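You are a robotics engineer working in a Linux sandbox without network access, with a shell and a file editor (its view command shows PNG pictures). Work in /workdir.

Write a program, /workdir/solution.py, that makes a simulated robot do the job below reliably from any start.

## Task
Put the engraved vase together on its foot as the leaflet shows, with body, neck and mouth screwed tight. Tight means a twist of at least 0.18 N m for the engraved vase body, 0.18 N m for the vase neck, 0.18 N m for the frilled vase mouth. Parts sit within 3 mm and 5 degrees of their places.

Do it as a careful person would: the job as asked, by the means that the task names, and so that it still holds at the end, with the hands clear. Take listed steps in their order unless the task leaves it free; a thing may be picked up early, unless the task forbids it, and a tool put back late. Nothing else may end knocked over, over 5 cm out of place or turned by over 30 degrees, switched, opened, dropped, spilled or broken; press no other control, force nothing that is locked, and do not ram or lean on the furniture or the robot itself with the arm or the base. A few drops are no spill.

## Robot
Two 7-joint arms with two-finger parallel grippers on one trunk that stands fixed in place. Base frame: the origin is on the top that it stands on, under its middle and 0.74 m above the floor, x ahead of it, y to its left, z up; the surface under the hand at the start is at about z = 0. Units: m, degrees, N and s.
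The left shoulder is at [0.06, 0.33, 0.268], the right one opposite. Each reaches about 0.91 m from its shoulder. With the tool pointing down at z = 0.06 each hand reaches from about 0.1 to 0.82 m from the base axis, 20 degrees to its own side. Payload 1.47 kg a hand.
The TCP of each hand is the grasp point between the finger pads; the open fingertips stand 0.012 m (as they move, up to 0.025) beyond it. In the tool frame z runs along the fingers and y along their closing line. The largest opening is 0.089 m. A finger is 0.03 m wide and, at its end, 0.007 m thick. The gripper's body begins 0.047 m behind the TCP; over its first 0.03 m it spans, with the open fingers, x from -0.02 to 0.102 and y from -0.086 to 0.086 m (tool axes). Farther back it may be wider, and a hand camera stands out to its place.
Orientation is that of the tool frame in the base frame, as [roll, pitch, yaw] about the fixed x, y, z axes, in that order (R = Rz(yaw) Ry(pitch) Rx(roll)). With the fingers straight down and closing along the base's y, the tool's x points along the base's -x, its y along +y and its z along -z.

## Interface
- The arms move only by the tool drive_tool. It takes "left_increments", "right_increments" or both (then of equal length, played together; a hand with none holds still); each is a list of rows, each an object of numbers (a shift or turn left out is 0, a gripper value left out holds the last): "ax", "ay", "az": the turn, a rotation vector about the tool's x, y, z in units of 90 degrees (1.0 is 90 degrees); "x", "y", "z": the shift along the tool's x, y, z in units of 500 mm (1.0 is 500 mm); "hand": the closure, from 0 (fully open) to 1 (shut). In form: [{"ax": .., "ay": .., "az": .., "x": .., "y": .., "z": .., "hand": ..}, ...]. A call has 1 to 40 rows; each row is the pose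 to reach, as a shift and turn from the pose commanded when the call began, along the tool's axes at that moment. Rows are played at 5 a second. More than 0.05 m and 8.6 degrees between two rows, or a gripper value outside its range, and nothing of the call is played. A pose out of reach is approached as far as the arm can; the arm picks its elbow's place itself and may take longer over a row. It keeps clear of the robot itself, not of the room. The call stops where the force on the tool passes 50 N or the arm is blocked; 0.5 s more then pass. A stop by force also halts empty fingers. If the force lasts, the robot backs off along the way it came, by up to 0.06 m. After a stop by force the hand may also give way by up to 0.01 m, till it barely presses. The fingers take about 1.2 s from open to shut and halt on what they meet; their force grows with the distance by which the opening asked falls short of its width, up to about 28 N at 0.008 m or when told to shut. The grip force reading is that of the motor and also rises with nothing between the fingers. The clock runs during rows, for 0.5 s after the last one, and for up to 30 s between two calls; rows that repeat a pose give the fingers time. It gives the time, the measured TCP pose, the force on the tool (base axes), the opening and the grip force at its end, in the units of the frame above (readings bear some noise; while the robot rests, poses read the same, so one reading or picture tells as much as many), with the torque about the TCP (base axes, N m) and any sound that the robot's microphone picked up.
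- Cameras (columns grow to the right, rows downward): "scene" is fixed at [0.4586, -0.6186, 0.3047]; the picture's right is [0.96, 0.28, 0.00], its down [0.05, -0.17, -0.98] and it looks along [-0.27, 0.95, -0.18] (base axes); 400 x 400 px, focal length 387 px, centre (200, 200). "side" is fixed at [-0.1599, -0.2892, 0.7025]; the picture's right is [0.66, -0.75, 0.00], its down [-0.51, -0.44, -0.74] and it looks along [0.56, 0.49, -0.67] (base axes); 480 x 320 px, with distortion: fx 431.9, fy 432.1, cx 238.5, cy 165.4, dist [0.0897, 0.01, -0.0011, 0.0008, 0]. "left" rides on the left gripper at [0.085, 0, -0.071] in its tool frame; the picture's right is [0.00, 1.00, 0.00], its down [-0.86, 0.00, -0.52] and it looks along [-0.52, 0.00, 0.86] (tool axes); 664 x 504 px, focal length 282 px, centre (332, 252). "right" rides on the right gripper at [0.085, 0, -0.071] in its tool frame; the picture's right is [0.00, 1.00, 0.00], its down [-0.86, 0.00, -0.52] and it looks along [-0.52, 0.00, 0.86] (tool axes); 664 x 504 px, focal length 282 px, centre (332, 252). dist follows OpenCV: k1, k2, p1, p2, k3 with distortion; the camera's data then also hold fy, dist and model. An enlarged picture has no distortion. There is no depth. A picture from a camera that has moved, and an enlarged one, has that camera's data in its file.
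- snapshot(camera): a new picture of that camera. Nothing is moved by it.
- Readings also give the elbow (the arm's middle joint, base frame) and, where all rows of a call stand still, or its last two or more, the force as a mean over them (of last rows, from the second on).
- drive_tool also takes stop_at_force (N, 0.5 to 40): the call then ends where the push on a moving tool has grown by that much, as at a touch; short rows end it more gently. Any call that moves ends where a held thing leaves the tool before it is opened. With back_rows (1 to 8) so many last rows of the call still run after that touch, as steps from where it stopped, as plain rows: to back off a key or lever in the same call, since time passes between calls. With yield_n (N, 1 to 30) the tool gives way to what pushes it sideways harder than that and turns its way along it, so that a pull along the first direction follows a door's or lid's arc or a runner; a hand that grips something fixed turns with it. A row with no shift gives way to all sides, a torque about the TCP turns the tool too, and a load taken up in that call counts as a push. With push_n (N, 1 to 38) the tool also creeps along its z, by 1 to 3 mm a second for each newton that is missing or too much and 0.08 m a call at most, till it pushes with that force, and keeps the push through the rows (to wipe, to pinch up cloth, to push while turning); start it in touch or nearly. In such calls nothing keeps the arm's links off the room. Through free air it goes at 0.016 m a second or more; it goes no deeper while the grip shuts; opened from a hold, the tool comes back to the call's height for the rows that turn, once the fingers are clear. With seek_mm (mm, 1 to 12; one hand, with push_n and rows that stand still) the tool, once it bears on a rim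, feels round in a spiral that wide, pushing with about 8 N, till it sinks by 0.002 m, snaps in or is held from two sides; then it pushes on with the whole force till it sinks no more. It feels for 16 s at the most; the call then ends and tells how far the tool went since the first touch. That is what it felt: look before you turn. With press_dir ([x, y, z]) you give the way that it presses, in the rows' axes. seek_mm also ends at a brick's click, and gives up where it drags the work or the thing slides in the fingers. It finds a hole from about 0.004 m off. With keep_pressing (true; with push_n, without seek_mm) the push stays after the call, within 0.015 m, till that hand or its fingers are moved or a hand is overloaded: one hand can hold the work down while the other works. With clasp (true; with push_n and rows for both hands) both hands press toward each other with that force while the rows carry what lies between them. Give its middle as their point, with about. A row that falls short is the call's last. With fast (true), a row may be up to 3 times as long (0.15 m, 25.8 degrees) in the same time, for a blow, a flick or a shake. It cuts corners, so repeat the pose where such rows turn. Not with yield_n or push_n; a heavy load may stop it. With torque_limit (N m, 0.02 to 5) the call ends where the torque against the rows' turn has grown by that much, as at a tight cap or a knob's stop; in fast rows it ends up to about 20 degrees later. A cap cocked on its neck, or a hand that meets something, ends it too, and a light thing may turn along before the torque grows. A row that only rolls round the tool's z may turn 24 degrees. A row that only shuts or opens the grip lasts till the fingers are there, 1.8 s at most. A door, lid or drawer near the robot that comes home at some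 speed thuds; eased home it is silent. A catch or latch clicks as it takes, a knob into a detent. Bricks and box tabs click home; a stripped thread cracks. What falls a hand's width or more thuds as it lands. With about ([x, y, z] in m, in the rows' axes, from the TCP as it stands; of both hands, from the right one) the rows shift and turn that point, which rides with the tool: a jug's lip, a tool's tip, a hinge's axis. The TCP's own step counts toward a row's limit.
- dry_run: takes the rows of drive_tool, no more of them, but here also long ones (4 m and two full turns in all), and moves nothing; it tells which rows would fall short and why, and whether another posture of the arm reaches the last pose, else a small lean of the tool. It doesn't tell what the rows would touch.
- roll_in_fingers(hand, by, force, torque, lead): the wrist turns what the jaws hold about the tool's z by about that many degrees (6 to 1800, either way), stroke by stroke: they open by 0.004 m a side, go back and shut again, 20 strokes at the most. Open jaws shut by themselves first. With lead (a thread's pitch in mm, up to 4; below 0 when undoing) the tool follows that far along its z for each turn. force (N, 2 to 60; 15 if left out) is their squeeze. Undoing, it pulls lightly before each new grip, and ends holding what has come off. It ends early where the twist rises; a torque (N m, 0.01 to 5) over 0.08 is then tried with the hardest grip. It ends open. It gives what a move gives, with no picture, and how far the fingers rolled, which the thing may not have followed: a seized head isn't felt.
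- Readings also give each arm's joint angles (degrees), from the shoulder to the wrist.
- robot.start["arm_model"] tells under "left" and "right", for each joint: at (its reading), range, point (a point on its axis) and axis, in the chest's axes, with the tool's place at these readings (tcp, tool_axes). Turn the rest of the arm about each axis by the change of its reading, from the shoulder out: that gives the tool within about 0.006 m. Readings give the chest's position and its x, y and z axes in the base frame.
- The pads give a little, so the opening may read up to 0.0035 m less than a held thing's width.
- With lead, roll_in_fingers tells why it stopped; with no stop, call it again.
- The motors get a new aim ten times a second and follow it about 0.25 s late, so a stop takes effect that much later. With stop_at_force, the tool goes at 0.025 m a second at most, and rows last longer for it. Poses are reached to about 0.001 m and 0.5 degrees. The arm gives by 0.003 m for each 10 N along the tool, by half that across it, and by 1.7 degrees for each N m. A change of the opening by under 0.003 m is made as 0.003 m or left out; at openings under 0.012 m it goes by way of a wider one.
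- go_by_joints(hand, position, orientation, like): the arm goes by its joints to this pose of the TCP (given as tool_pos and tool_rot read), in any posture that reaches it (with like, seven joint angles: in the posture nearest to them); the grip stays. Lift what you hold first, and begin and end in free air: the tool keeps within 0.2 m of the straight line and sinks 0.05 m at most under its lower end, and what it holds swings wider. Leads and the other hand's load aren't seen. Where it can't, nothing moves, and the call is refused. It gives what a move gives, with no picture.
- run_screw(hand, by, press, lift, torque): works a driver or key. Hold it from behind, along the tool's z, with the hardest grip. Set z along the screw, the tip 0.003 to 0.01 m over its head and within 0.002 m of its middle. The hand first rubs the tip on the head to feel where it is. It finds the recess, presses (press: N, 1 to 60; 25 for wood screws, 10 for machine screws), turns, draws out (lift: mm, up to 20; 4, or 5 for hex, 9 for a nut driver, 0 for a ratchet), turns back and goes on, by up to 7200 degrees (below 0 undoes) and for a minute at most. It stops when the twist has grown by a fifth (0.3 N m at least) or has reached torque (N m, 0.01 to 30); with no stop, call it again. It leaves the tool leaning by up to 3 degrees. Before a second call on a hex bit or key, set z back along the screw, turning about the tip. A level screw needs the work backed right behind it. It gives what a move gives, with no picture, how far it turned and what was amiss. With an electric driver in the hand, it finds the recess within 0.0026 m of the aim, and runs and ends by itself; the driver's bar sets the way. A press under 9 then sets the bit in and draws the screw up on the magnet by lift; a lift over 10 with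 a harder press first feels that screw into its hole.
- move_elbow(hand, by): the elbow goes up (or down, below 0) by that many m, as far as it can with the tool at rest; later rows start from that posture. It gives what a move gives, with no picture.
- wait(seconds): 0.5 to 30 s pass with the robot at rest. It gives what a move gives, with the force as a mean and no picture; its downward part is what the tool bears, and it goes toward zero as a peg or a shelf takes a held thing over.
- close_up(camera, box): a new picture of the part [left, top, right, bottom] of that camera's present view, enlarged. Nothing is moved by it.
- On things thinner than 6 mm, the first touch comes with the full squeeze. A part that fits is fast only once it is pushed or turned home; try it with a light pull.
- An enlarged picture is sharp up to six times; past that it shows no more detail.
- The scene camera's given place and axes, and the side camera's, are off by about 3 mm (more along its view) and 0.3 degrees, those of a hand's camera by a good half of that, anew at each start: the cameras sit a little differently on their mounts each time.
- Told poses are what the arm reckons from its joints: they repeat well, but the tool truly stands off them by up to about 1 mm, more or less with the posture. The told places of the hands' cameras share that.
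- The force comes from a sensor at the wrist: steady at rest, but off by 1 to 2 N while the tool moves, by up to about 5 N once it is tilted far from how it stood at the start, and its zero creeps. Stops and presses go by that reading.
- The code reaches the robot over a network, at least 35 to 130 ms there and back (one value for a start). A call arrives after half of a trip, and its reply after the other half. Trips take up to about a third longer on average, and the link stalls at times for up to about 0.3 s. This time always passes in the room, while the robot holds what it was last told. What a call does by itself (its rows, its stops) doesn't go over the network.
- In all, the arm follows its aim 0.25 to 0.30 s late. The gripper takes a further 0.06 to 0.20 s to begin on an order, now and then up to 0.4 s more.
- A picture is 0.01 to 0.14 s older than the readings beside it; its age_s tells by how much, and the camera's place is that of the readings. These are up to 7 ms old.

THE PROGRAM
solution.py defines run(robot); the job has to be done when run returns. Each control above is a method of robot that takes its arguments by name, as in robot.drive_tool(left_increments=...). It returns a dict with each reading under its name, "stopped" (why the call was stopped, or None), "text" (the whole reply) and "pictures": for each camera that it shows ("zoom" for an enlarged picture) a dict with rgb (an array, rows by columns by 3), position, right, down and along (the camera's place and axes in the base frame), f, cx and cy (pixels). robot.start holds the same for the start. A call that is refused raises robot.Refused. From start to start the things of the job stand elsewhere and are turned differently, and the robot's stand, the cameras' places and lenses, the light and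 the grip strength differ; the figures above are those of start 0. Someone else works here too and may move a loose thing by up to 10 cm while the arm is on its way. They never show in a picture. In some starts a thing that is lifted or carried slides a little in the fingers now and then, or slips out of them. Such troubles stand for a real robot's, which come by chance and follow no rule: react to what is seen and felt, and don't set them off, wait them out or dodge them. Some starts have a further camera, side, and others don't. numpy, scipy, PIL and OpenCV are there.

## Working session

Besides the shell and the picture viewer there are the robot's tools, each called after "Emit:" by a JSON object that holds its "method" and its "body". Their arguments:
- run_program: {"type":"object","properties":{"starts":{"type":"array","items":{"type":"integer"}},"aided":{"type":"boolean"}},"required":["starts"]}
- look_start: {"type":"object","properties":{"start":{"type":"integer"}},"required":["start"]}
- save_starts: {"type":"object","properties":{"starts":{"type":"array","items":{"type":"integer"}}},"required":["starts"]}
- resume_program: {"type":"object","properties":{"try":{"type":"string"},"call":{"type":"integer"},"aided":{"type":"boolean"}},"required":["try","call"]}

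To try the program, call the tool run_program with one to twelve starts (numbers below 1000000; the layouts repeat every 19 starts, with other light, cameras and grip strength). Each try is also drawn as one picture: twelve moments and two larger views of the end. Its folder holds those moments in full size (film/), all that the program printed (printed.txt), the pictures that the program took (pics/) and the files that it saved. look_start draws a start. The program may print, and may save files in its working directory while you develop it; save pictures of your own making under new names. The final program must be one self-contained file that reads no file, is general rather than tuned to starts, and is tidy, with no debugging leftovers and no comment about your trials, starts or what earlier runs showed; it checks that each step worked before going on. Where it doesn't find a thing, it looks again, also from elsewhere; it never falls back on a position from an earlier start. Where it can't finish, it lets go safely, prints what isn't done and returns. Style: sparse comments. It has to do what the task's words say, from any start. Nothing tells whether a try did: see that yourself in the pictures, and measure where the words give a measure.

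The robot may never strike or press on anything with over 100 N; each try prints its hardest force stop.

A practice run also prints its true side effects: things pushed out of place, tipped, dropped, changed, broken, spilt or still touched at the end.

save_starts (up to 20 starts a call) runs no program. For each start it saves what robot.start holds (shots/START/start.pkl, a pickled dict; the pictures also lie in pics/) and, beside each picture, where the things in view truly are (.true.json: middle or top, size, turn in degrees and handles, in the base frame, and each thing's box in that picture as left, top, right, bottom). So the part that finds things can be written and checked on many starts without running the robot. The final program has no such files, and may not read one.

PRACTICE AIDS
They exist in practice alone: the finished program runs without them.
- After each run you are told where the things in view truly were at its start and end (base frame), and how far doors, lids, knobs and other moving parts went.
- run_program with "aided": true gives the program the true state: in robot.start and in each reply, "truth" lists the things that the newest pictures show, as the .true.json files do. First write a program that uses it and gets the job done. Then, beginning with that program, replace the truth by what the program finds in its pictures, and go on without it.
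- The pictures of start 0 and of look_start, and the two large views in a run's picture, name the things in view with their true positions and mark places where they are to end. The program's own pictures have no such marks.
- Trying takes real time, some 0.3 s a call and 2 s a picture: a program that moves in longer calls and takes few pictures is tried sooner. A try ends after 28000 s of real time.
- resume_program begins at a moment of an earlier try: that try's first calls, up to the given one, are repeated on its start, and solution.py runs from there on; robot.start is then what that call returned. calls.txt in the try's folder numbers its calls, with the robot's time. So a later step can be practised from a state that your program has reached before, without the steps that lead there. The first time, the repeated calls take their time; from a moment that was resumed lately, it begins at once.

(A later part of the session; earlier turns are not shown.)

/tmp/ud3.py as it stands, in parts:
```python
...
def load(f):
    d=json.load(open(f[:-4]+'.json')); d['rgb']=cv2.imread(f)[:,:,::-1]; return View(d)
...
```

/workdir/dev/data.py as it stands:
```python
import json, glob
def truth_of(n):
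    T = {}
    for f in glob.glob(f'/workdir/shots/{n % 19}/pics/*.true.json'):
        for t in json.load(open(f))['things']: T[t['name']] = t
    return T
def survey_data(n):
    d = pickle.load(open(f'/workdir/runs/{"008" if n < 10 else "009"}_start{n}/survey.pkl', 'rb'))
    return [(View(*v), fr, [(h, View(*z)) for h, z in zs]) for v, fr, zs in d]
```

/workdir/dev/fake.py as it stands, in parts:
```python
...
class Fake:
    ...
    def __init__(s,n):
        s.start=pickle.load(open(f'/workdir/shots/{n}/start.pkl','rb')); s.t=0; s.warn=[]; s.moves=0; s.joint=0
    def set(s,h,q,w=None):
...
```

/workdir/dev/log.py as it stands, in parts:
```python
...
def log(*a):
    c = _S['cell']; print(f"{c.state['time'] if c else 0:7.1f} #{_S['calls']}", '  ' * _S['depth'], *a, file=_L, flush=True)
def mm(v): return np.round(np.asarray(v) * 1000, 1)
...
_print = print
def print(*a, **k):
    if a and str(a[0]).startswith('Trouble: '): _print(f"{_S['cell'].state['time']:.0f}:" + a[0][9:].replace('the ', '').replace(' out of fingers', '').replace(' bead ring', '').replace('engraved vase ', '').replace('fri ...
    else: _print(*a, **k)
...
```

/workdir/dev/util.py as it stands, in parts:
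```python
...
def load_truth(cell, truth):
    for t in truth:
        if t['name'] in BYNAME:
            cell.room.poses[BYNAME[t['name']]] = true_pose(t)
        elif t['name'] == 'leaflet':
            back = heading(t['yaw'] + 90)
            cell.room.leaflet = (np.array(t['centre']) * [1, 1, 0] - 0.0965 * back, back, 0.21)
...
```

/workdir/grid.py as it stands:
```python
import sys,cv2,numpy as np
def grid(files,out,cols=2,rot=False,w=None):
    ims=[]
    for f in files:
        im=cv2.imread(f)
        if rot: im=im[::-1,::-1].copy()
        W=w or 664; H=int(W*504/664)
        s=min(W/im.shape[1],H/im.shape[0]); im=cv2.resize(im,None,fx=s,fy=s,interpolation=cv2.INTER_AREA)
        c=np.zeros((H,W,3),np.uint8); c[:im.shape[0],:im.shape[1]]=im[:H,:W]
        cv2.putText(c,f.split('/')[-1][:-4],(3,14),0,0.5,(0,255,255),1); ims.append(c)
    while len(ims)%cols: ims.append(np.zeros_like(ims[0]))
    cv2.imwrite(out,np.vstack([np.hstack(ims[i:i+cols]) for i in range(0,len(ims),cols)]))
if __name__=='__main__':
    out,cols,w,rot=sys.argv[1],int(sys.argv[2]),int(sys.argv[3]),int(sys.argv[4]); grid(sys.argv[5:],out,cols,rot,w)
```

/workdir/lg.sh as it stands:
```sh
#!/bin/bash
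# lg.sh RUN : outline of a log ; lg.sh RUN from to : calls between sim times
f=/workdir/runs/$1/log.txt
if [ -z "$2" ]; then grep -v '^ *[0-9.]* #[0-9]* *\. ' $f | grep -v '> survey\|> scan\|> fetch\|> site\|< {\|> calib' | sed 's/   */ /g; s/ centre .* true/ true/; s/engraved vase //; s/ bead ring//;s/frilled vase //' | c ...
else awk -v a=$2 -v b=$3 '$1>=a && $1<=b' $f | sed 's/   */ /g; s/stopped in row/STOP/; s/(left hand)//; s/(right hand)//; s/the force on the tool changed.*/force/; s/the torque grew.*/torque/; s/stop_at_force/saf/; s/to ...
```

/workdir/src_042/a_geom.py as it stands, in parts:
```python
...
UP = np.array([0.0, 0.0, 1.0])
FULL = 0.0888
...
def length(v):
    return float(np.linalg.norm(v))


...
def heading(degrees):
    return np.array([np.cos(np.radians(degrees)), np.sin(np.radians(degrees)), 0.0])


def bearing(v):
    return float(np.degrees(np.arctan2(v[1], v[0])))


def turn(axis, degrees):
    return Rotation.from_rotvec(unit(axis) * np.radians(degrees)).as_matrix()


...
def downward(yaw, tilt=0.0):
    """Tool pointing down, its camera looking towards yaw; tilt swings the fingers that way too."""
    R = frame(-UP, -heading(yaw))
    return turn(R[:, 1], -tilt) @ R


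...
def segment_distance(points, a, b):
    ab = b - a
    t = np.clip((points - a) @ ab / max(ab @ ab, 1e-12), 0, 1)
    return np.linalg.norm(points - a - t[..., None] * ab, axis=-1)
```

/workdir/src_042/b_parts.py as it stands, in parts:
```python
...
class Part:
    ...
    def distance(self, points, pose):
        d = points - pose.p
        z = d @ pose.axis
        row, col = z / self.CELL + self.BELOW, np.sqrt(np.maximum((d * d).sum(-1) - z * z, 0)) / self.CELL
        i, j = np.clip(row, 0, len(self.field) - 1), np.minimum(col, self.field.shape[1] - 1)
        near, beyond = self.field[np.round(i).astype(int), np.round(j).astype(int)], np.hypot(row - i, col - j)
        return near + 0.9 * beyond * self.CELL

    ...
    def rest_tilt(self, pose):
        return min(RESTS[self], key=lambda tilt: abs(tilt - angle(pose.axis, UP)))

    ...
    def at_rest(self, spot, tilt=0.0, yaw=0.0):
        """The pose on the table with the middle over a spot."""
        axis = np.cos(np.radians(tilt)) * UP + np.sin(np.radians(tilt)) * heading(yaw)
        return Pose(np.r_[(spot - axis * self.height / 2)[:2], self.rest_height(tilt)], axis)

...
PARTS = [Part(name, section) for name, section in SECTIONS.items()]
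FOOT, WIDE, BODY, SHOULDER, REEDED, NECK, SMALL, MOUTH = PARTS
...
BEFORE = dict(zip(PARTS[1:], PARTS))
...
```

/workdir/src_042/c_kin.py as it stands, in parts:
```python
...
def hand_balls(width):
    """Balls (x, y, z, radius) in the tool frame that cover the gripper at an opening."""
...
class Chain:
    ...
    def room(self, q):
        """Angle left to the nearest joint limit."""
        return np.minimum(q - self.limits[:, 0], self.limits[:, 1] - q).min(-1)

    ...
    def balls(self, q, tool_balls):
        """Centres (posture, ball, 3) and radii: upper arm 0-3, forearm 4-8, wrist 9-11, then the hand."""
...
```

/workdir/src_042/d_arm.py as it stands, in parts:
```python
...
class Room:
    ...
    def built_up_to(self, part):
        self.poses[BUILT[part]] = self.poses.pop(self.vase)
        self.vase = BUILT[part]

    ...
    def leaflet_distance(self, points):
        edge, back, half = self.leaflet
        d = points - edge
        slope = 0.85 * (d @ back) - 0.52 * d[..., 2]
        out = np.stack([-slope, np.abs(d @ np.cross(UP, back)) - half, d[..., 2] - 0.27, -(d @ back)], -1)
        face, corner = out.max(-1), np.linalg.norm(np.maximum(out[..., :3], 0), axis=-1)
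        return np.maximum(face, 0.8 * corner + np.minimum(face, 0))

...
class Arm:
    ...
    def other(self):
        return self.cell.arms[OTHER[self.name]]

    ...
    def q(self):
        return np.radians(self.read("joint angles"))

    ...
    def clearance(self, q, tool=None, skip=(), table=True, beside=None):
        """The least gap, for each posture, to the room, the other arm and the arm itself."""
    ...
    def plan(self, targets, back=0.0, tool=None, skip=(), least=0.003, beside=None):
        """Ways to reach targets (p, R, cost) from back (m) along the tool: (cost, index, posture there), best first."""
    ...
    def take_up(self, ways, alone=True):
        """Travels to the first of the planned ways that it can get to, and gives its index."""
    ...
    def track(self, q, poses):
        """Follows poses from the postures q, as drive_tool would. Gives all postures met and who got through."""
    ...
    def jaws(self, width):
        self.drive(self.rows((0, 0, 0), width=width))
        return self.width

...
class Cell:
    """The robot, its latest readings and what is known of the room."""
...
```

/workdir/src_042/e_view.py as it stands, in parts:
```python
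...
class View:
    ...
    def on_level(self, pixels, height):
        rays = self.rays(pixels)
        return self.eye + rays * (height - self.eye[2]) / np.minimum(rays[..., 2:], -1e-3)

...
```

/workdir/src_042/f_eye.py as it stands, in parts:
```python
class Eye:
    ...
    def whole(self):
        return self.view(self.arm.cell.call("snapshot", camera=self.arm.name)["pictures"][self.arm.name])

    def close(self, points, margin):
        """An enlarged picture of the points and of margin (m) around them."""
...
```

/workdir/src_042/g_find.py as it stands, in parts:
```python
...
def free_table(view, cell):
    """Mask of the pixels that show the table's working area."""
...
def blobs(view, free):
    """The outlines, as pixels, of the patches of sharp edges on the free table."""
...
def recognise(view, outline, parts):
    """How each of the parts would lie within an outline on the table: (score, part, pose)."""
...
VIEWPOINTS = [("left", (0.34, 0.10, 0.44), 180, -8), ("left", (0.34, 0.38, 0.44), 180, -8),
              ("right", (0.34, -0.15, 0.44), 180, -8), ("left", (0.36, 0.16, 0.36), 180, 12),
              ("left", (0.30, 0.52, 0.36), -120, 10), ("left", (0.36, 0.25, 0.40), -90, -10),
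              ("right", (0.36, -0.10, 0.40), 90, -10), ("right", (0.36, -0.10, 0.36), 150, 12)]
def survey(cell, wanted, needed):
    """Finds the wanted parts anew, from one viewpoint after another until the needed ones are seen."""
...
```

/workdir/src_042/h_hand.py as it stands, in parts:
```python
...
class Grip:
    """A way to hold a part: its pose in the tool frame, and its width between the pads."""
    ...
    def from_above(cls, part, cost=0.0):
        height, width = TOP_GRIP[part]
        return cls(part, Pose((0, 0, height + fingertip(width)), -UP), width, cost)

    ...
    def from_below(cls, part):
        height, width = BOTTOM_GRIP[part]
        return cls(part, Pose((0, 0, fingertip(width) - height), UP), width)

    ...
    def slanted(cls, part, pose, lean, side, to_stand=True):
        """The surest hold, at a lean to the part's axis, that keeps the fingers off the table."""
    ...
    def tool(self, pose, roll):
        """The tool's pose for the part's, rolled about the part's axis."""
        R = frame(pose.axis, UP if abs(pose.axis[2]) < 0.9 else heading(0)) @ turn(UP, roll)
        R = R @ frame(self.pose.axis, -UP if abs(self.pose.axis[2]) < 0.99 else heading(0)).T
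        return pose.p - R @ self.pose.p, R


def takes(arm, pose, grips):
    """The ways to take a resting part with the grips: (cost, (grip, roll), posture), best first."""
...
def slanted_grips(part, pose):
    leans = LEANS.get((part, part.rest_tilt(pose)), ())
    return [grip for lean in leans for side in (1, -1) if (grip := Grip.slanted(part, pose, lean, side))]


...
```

```bash
cd /workdir && W=330 ./lg.sh 044_start405 900 950 | tail -24; ls runs/044_start405/pics | tail -8; python - <<'E'
import pickle
s=pickle.load(open('shots/0/start.pkl','rb')); print(s['arm_model']['left']['range'])
E
```

```text
 901.2 #67 . r n3 d=[ 0.2 0.9 -71. ] az=0.0 -> [341.6 174.7 341.6] [179.9,0.1,174.6] j7=-106 F=[-0.2,-0.4,-0.2] T=[0.05,-0.04,0.02] w=88.8 g=0.0 
 901.2 #67 < [-1.3 1.2 1.9] [ 0. -0.1 0.1]
 908.3 #68 . l n1 d=[0. 0. 0.] az=0.0 w=80 -> [268.1 691.3 240.7] [-180.0,-1.9,60.0] j7=-0 F=[0.4,0.2,-0.8] T=[-0.01,0.1,0.01] w=79.5 g=0.1 
 910.8 #69 . r go_by -> [426.5 -98.9 228.6] [178.7,-3.4,116.1] j7=-88 F=[0.1,-0.2,-0.1] T=[0.02,0.01,0.0] w=88.8 g=0.0 
 913.2 #70 . r go_by -> [ 472.6 -431.5 234.8] [179.7,-2.5,28.0] j7=-44 F=[-0.3,-0.2,-0.3] T=[0.02,-0.04,0.01] w=88.8 g=0.0 
 915.0 #71 . r go_by -> [ 268.1 -690.2 241.2] [180.0,-1.8,-60.3] j7=1 F=[0.2,-0.2,0.2] T=[0.04,0.03,0.01] w=88.8 g=0.0 
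 925.4 #72 . l go_by -> [390.9 442.8 249. ] [-179.6,8.2,10.5] j7=5 F=[0.5,0.4,-0.3] T=[-0.02,0.12,0.02] w=79.5 g=0.1 
 927.1 #73 . l go_by -> [322.9 229.5 260.8] [178.2,17.9,-39.3] j7=10 F=[0.8,0.6,-0.4] T=[-0.04,0.16,0.04] w=79.5 g=0.1 
 929.8 #74 . l go_by -> [ 76.8 139.6 278.5] [-145.4,20.4,-131.4] j7=2 F=[-0.5,-1.2,-0.9] T=[0.13,-0.09,0.12] w=79.5 g=0.0 
 931.2 #75 . l go_by -> [ 60.7 191.6 85.7] [-179.9,42.2,-155.9] j7=10 F=[-0.5,-0.6,-0.4] T=[0.1,-0.04,0.04] w=79.5 g=0.1 
 932.0 #76 . l n1 d=[ 0.1 -0.2 19.8] az=0.1 w=80 -> [ 72.9 196.9 71. ] [-179.9,41.6,-155.9] j7=10 F=[-0.7,-0.9,-0.2] T=[0.13,-0.06,0.06] w=79.5 g=0.1 
 934.2 #77 . l n13 d=[-0.2 -0.1 50. ] az=0.0 {'saf': 5} -> [ 88.5 203.8 52.1] [-179.9,41.5,-155.9] j7=9 F=[-0.7,-1.1,-0.7] T=[0.17,-0.1,0.08] w=79.5 g=0.1 ["left hand out of reach,approached as far as the arm can: row 8 (row 8: the arm would meet the robot's body; short by 0.005 m and 0.0 degrees)"]
 935.2 #80 . l n2 d=[ 0.5 -0.1 -45.5] az=0.1 -> [ 60. 190.9 86.1] [179.6,41.9,-156.3] j7=10 F=[-0.6,-0.8,-0.7] T=[0.13,-0.09,0.05] w=79.5 g=0.0 
 936.0 #81 . l n1 d=[0. 0. 0.] az=0.0 w=80 -> [ 60.2 190.7 85.9] [179.5,42.0,-156.3] j7=10 F=[-0.7,-0.8,-0.7] T=[0.14,-0.11,0.05] w=79.5 g=0.0 
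 937.1 #82 . l go_by -> [ 60.3 189.9 126.1] [179.6,41.8,-156.3] j7=14 F=[-0.5,-1.1,-1.0] T=[0.18,-0.09,0.09] w=79.5 g=0.0 
 941.1 #83 . l go_by -> [ 60.7 191.2 125.9] [-179.7,-42.1,23.7] j7=-152 F=[-0.7,-0.7,-0.6] T=[0.12,-0.08,0.04] w=79.5 g=0.0 
 942.0 #84 . l go_by -> [ 60.8 190.8 86. ] [179.9,-42.0,24.2] j7=-158 F=[-1.4,-0.8,0.1] T=[0.11,-0.1,0.03] w=79.5 g=0.1 
 942.8 #85 . l n1 d=[-0.1 -0.6 20.2] az=0.1 w=80 -> [ 72.3 197.6 70.5] [179.9,-41.9,24.1] j7=-159 F=[-1.3,-0.9,-0.4] T=[0.13,-0.13,0.04] w=79.5 g=0.1 
 945.0 #86 . l n13 d=[ 0.5 0.9 49.8] az=0.0 {'saf': 5} -> [ 87.5 203.8 52.8] [179.9,-41.8,24.1] j7=-160 F=[-0.8,-0.9,-0.6] T=[0.15,-0.1,0.06] w=79.5 g=0.0 ["left hand out of reach,approached as far as the arm can: row 8 (row 8: the arm would meet the robot's body; short by 0.006 m and 0.0 degrees)"]
 946.1 #89 . l n2 d=[ -0. 0.5 -44.4] az=0.1 -> [ 60. 191.1 85.9] [-179.8,-42.0,23.7] j7=-158 F=[-0.7,-1.1,-0.8] T=[0.18,-0.1,0.08] w=79.5 g=0.0 
716_scene.json
716_scene.png
717_side.json
717_side.png
725_scene.json
725_scene.png
726_side.json
726_side.png
[[-175.0, 175.0], [-116.0, 118.0], [-175.0, 175.0], [-3.0, 181.0], [-175.0, 175.0], [-95.0, 178.0], [-175.0, 175.0]]
```

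```bash
cd /workdir && cat src/a_geom.py | head -30; cat lib.py; nproc; sed -n 1,75p src/e_view.py
```

```text
"""Puts the engraved vase together on its foot and screws body, neck and mouth tight.

The parts are found by laying their turned outlines on the hand cameras' pictures. Each is taken from
above, stood up first if it lies, and slipped onto its stud. The body is tightened while it presses the
foot on the table; neck and mouth are tightened while the other hand holds the body.
"""
import cv2
import numpy as np
from scipy import ndimage
from scipy.sparse.csgraph import dijkstra
from scipy.spatial.transform import Rotation

UP = np.array([0.0, 0.0, 1.0])
FULL = 0.0888
HANDS = ("left", "right")
OTHER = {"left": "right", "right": "left"}
AREA = np.array([(-0.02, -0.46), (0.64, 0.68)])
LEAFLET_HALF = 0.21


# ---------------------------------------------------------------- geometry

def unit(v):
    v = np.asarray(v, float)
    return v / np.maximum(np.linalg.norm(v, axis=-1, keepdims=True), 1e-12)


def length(v):
    return float(np.linalg.norm(v))

import glob
for _f in sorted(glob.glob('/workdir/src/*.py'))+['/workdir/dev/util.py','/workdir/dev/data.py']:
    exec(compile(open(_f).read(),_f,'exec'))
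2


# ---------------------------------------------------------------- pictures

class View:
    """A picture with its camera; for a hand's camera also the tool's pose and opening."""

    def __init__(self, picture, tool=None, width=FULL, mount=np.zeros(6)):
        self.rgb = picture["rgb"]
        self.image = 255 * (self.rgb.astype(np.float32) / 255) ** 0.75
        self.size = np.array(self.rgb.shape[1::-1])
        self.f, self.centre = picture["f"], np.array([picture["cx"], picture["cy"]]) - 0.5
        axes = np.array([picture["right"], picture["down"], picture["along"]]).T
        self.told = np.array(picture["position"]), Rotation.from_matrix(axes).as_matrix()
        self.tool, self.width, self.own = tool, width, None
        self.remount(mount)

    def remount(self, mount):
        """Applies the measured shift and turn of the camera on its mount."""
        self.eye = self.told[0] + self.told[1] @ mount[:3]
        self.R = self.told[1] @ Rotation.from_rotvec(mount[3:]).as_matrix()

    def project(self, points):
        d = (points - self.eye) @ self.R
        return self.centre + self.f * d[..., :2] / np.maximum(d[..., 2:], 1e-3)

    def rays(self, pixels):
        d = (np.asarray(pixels, float) - self.centre) / self.f
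        return unit(np.concatenate([d, np.ones_like(d[..., :1])], -1) @ self.R.T)

    def on_level(self, pixels, height):
        rays = self.rays(pixels)
        return self.eye + rays * (height - self.eye[2]) / np.minimum(rays[..., 2:], -1e-3)

    def scale(self, point):
        """Pixels a metre at a point."""
        return self.f / max((point - self.eye) @ self.R[:, 2], 1e-3)

    def inside(self, pixels, border=2):
        return ((pixels >= border) & (pixels <= self.size - 1 - border)).all(-1)

    def sample(self, pixels):
        pixels = pixels.astype(np.float32)
        return cv2.remap(self.image, pixels[..., 0], pixels[..., 1], cv2.INTER_LINEAR, borderMode=cv2.BORDER_REPLICATE)

    def behind_hand(self, points, margin=0.0015):
        """Which points the camera's own gripper hides."""
        hidden = np.zeros(points.shape[:-1], bool)
        if self.tool is None:
            return hidden
        p, R = self.tool
        eye, ray = (self.eye - p) @ R, (points - self.eye) @ R + 1e-12
        half, tip = self.width / 2, fingertip(self.width)
        boxes = [((-0.03, -0.055, -0.2), (0.022, 0.055, -0.047))]
        for s in (-1, 1):
            boxes += [((-0.016, s * (half + 0.001), tip - 0.04), (0.016, s * (half + 0.008), tip)),
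                      ((-0.009, s * (half + 0.001), tip - 0.055), (0.009, s * (half + 0.019), tip - 0.008)),
                      ((-0.010, s * min(half, 0.008), -0.06), (0.010, s * (half + 0.045), tip - 0.052))]
        for a, b in boxes:
            near, far = (np.minimum(a, b) - margin - eye) / ray, (np.maximum(a, b) + margin - eye) / ray
            enter, leave = np.minimum(near, far).max(-1), np.maximum(near, far).min(-1)
            hidden |= (enter < leave) & (enter < 1) & (leave > 0)
        return hidden

    def gripper_mask(self, pixels):
        """Which pixels show the camera's own gripper."""
        grid = np.stack(np.meshgrid(*(np.arange(0, n + 4, 4) for n in self.size)), -1)
        if self.own is None:
            self.own = self.behind_hand(self.eye + self.rays(grid), 0.004)
        u, v = np.moveaxis(np.round(np.clip(pixels, 0, self.size - 1) / 4).astype(int), -1, 0)
        return self.own[v, u]


class Trace:
    """A part's edges as a view should show them at a pose, and where the picture has them."""
```

```bash
cd /workdir && cat > dev/cover.py <<'E'
"""Where can a fallen part be taken? usage: cover.py seed n"""
import sys,time; sys.path.insert(0,'/workdir')
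from lib import *
class R0:
    def __init__(s,n): s.start=pickle.load(open(f'/workdir/shots/{n}/start.pkl','rb'))
def guard_ok(arm,grip,pose,way):
    p,R=grip.tool(pose,way[1][1]); b=hand_balls(grip.opening); c=p+b[:,:3]@R.T
    return all((segment_distance(c,a.base,a.base+.25*UP)-0.068-b[:,3]).min()>0 for a in arm.cell.arms.values())
def can(cell,part,grips):
    pose=cell.room.poses[part]
    return any(guard_ok(arm,g,pose,w) for g in grips if g for arm in cell.arms.values() for w in takes(arm,pose,[g]))
rng=np.random.default_rng(int(sys.argv[1])); out=[]
KINDS=[(MOUTH,66.9),(MOUTH,180),(MOUTH,0),(SHOULDER,0),(SHOULDER,180),(NECK,99.9),(BODY,84.7),(REEDED,0)]
t0=time.time()
while time.time()-t0<float(sys.argv[2]):
    n=int(rng.integers(19)); cell=Cell(R0(n)); load_truth(cell,truth_of(n).values()); room=cell.room
    site=room.poses[FOOT].p
    if min(length(site-a.base) for a in cell.arms.values())<.29 or site[0]<.19: continue
    k=int(rng.integers(len(KINDS))); part,tilt=KINDS[k]
    src=room.poses[part].p; 
    for p in PARTS[1:PARTS.index(part)+1]: room.poses.pop(p)
    room.built_up_to(BEFORE[part])
    c=src+(site-src)*rng.random()+rng.normal(0,.12,3); pose=part.at_rest(c,tilt,rng.uniform(0,360)); b=part.balls(pose)[:,:3]
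    if b[:,0].max()>.735 or b[:,0].min()<-.06 or room.leaflet_distance(b).min()<.003 or min(np.linalg.norm((b-a.base)[:,:2],axis=1).min() for a in cell.arms.values())<.068: continue
    if np.linalg.norm(b[:,:2],axis=1).min()<.06 or min(q.distance(b,at).min() for q,at in room.poses.items())<.004: continue
    room.poses[part]=pose
    if hasattr(room,'opened'): room.opened.append(c*[1,1,0])
    if tilt>170: r=1*can(cell,part,[Grip.from_below(part)])
    else: r=1*can(cell,part,slanted_grips(part,pose)+[Grip.from_above(part)]*(tilt==0))
    if not r and 10<tilt<170: r=2*can(cell,part,[Grip.slanted(part,pose,tilt+a,s,False) for a in (0,-25,25) for s in (1,-1)])
    gaps=(room.leaflet_distance(b).min(),min(np.linalg.norm((b-a.base)[:,:2],axis=1).min() for a in cell.arms.values())-.064,room.vase.distance(b,room.poses[room.vase]).min(),min([q.distance(b,at).min() for q,at in room.poses.items() if q not in(part,room.vase)]+[1]),np.linalg.norm(b[:,:2],axis=1).min()-.058)
    out.append((k,r,c[0],c[1],*gaps,n,bearing(pose.axis)))
np.save(f'/tmp/cover{sys.argv[1]}.npy',out)
E
cat > dev/cover_show.py <<'E'
import numpy as np,sys
o=np.vstack([np.load(f'/tmp/cover{i}.npy') for i in sys.argv[1:]])
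N='mouth-lying mouth-180 mouth-0 shoulder-0 shoulder-180 neck body ring'.split()
for k,n in enumerate(N):
    a=o[o[:,0]==k]; bad=a[a[:,1]==0]
    why=[('wall' if r[2]>.56 and r[4]>.04 else ['leaflet','base','vase','part','stand'][int(np.argmin(r[4:9]))] if r[4:9].min()<.09 else 'other') for r in bad]
    print(n,len(a),'stage2',(a[:,1]==2).sum(),'fail',len(bad),{w:why.count(w) for w in set(why)})
E
export OMP_NUM_THREADS=1 OPENBLAS_NUM_THREADS=1; python dev/cover.py 1 400 & python dev/cover.py 2 400; wait; python dev/cover_show.py 1 2
```

```text
mouth-lying 979 stage2 128 fail 107 {'vase': 52, 'stand': 3, 'base': 6, 'wall': 10, 'other': 1, 'leaflet': 35}
mouth-180 934 stage2 0 fail 178 {'vase': 64, 'stand': 6, 'base': 62, 'wall': 13, 'other': 23, 'leaflet': 10}
mouth-0 998 stage2 0 fail 28 {'stand': 1, 'wall': 6, 'vase': 7, 'leaflet': 14}
shoulder-0 894 stage2 0 fail 27 {'stand': 4, 'wall': 14, 'vase': 7, 'leaflet': 2}
shoulder-180 892 stage2 0 fail 171 {'vase': 65, 'part': 9, 'stand': 18, 'base': 38, 'wall': 14, 'other': 11, 'leaflet': 16}
neck 901 stage2 329 fail 106 {'vase': 40, 'part': 16, 'stand': 8, 'base': 2, 'wall': 6, 'other': 2, 'leaflet': 32}
body 733 stage2 58 fail 106 {'vase': 26, 'part': 44, 'stand': 5, 'base': 5, 'wall': 11, 'other': 2, 'leaflet': 13}
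ring 893 stage2 0 fail 24 {'base': 1, 'wall': 14, 'vase': 5, 'leaflet': 4}
```

```bash
cd /workdir && cat > dev/e16.py <<'E'
import re
def run(robot):
    global AREA
    cell = Cell(robot); _S['cell'] = cell
    survey(cell, PARTS, PARTS); room = cell.room; rng = np.random.default_rng(1)
    out = []
    for arm in cell.arms.values():
        for base in (arm.base, arm.other.base):
            got = 0
            for _ in range(200):
                if got >= GUARD: break
                a = rng.uniform(-100, 100); z = rng.choice([0.06, 0.1, 0.16, 0.22])
                R = turn(heading(rng.uniform(0, 360)), rng.uniform(0, 50)) @ downward(rng.uniform(0, 360))
                p = base + 0.2 * heading(a) + z * UP
                ways = arm.plan([(p, R, 0)], least=0.03)
                if not ways: continue
                w = rng.choice([0.0, FULL]); arm.jaws(w)
                try: arm.take_up(ways)
                except Trouble: continue
                rows = arm.rows(arm.R.T @ (-0.16 * heading(a)), step=0.004)
                text = robot.dry_run(**{arm.name + '_increments': rows})['text']
                m = re.search(r"row (\d+): the arm would meet", text); got += 1
                log(text[:300])
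                if m:
                    k = int(m.group(1)); at = arm.p - 0.004 * (k - 1) * heading(a); b = hand_balls(w); c = at + b[:, :3] @ arm.R.T
                    g = segment_distance(c, base, base + .25 * UP) - b[:, 3]; i = g.argmin()
                    q = arm.track(arm.q[None], [(arm.p - 0.004 * j * heading(a), arm.R) for j in range(k)])[0][:, -1]
                    out.append(f"{arm.name[0]}{'own' if base is arm.base else 'oth'} w{w*1000:.0f} r{g[i]*1000:.0f} z{c[i,2]*1000:.0f} b{mm(b[i,:3]).astype(int).tolist()} cl{arm.clearance(q, b, PARTS)[0]*1000:.0f}")
    _print('\n'.join(out))
    AREA = np.array([(-0.07, -0.56), (0.735, 0.85)])
    for i, (name, p, yaw, tilt) in enumerate(VIEWPOINTS):
        arm = cell.arms[name]; arm.jaws(FULL)
        try: arm.take_up(arm.plan([(np.array(p), downward(yaw, tilt), 0)]))
        except Trouble: continue
        view = arm.eye.whole(); free = free_table(view, cell); im = view.rgb.copy(); im[~free] //= 2
        for outline in blobs(view, free):
            cv2.polylines(im, [outline.astype(np.int32)], True, (255, 255, 0), 1)
            o = view.on_level(outline, 0.01); c = o.mean(0)
            if not (0.0 < c[0] < 0.58 and -0.44 < c[1] < 0.62):
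                r = sorted(recognise(arm.eye.close(o, 0.012), o, PARTS), key=lambda g: -g[0])
                if r and r[0][0] > 0.25: _print(i, c[:2].round(2), [(round(s, 2), q.name[-12:], q.rest_tilt(at)) for s, q, at in r[:2]])
        cv2.imwrite(f'view{i}.png', im[:, :, ::-1])
GUARD = 10
E
grep -n "def downward" -A6 src/a_geom.py; ./build.sh dev/util.py dev/log.py dev/e16.py
```

```text
61:def downward(yaw, tilt=0.0):
62-    """Tool pointing down, its camera looking towards yaw; tilt swings the fingers that way too."""
63-    R = frame(-UP, -heading(yaw))
64-    return turn(R[:, 1], -tilt) @ R
65-
66-
67-def fingertip(width):
```

Emit:
{"method": "run_program", "body": {"starts": [18]}}

```text
start 18: the program ran to its end; ended at 419 s after 220 calls; force stops 0; side effects: none; picture: runs/045_start18/film.png
truly, at the start (base frame, m): vase foot middle [0.437, 0.178, 0.019], turned 152.0 degrees; wide bead ring middle [0.195, 0.117, 0.006], turned 9.0 degrees; vase shoulder middle [0.247, -0.064, 0.013], turned -2.0 degrees; reeded bead ring middle [0.159, 0.436, 0.005], turned -162.0 degrees; small bead ring middle [0.448, 0.034, 0.006], turned 46.0 degrees; engraved vase body middle [0.275, 0.309, 0.025], turned -148.0 degrees; vase neck middle [0.391, -0.111, 0.013], turned 139.0 degrees; frilled vase mouth middle [0.46, 0.328, 0.02], turned 59.0 degrees; leaflet middle [0.622, 0.081, 0.133], turned -87.0 degrees; rouge can middle [0.695, -0.4, 0.021], turned -110.0 degrees
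truly, at the end (base frame, m): vase foot middle [0.437, 0.178, 0.019], turned 152.0 degrees; wide bead ring middle [0.195, 0.117, 0.006], turned 9.0 degrees; vase shoulder middle [0.247, -0.064, 0.013], turned -2.0 degrees; reeded bead ring middle [0.159, 0.436, 0.005], turned -162.0 degrees; small bead ring middle [0.448, 0.034, 0.006], turned 46.0 degrees; engraved vase body middle [0.275, 0.309, 0.025], turned -148.0 degrees; vase neck middle [0.391, -0.111, 0.013], turned 139.0 degrees; frilled vase mouth middle [0.46, 0.328, 0.02], turned 59.0 degrees; leaflet middle [0.622, 0.081, 0.133], turned -87.0 degrees
lown w89 r58 z239 b[-11, 48, 8] cl10
lown w0 r69 z287 b[0, -28, -70] cl-27
lown w89 r64 z163 b[85, 0, -77] cl22
lown w89 r53 z258 b[-42, 0, -100] cl-2
lown w89 r70 z293 b[85, 0, -77] cl8
lown w89 r64 z236 b[0, -53, -4] cl3
lown w89 r78 z318 b[-42, 0, -100] cl13
lown w0 r71 z320 b[-42, 0, -100] cl-29
loth w0 r81 z206 b[-42, 0, -100] cl-32
loth w0 r116 z163 b[0, 28, -70] cl1
loth w0 r100 z165 b[85, 0, -77] cl2
loth w0 r112 z157 b[0, 9, 8] cl1
loth w89 r101 z177 b[11, 48, 8] cl-27
loth w0 r65 z166 b[85, 0, -77] cl-18
loth w0 r72 z49 b[-11, -4, 20] cl15
loth w0 r112 z150 b[11, 4, 20] cl-16
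loth w89 r104 z191 b[-11, -48, 8] cl-4
loth w0 r121 z205 b[-11, 4, 20] cl-4
rown w89 r60 z159 b[85, 0, -77] cl14
rown w0 r72 z133 b[0, -28, -70] cl26
rown w0 r61 z231 b[0, -28, -70] cl8
rown w0 r61 z168 b[-42, 0, -100] cl29
rown w89 r59 z217 b[-11, -48, 8] cl13
rown w0 r61 z162 b[0, -28, -70] cl18
rown w0 r79 z295 b[85, 0, -77] cl17
rown w0 r63 z196 b[85, 0, -77] cl17
rown w0 r59 z155 b[-42, 0, -100] cl29
rown w0 r71 z267 b[0, 28, -70] cl14
roth w0 r109 z212 b[-11, 4, 20] cl-8
roth w0 r71 z48 b[-11, -4, 20] cl-3
roth w0 r135 z216 b[0, 9, 8] cl7
roth w89 r94 z224 b[11, 48, 8] cl-27
roth w0 r80 z48 b[-11, -4, 20] cl28
roth w89 r102 z241 b[11, -48, 8] cl-25
roth w0 r130 z207 b[-11, 4, 20] cl4
roth w0 r83 z167 b[0, -28, -70] cl-15
roth w0 r76 z46 b[-11, -4, 20] cl-9
roth w0 r95 z173 b[0, 28, -70] cl-12
0 [ 0.16 -0.51] [(np.float64(0.31), 'ed vase body', 84.7), (0.25, 'ed vase body', 84.7)]
1 [-0.03 -0.29] [(0.25, 'vase neck', 99.9), (0.24, 'd vase mouth', 66.9)]
4 [ 0.63 -0.46] [(0.29, 'ed bead ring', 0), (0.26, 'll bead ring', 0)]
7 [-0.03  0.22] [(np.float64(0.36), 'd vase mouth', 66.9), (np.float64(0.29), 'vase neck', 99.9)]
```

```bash
cd /workdir && python grid.py v/c8_views.png 3 440 0 runs/045_start18/view?.png
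```

```text
(no output)
```

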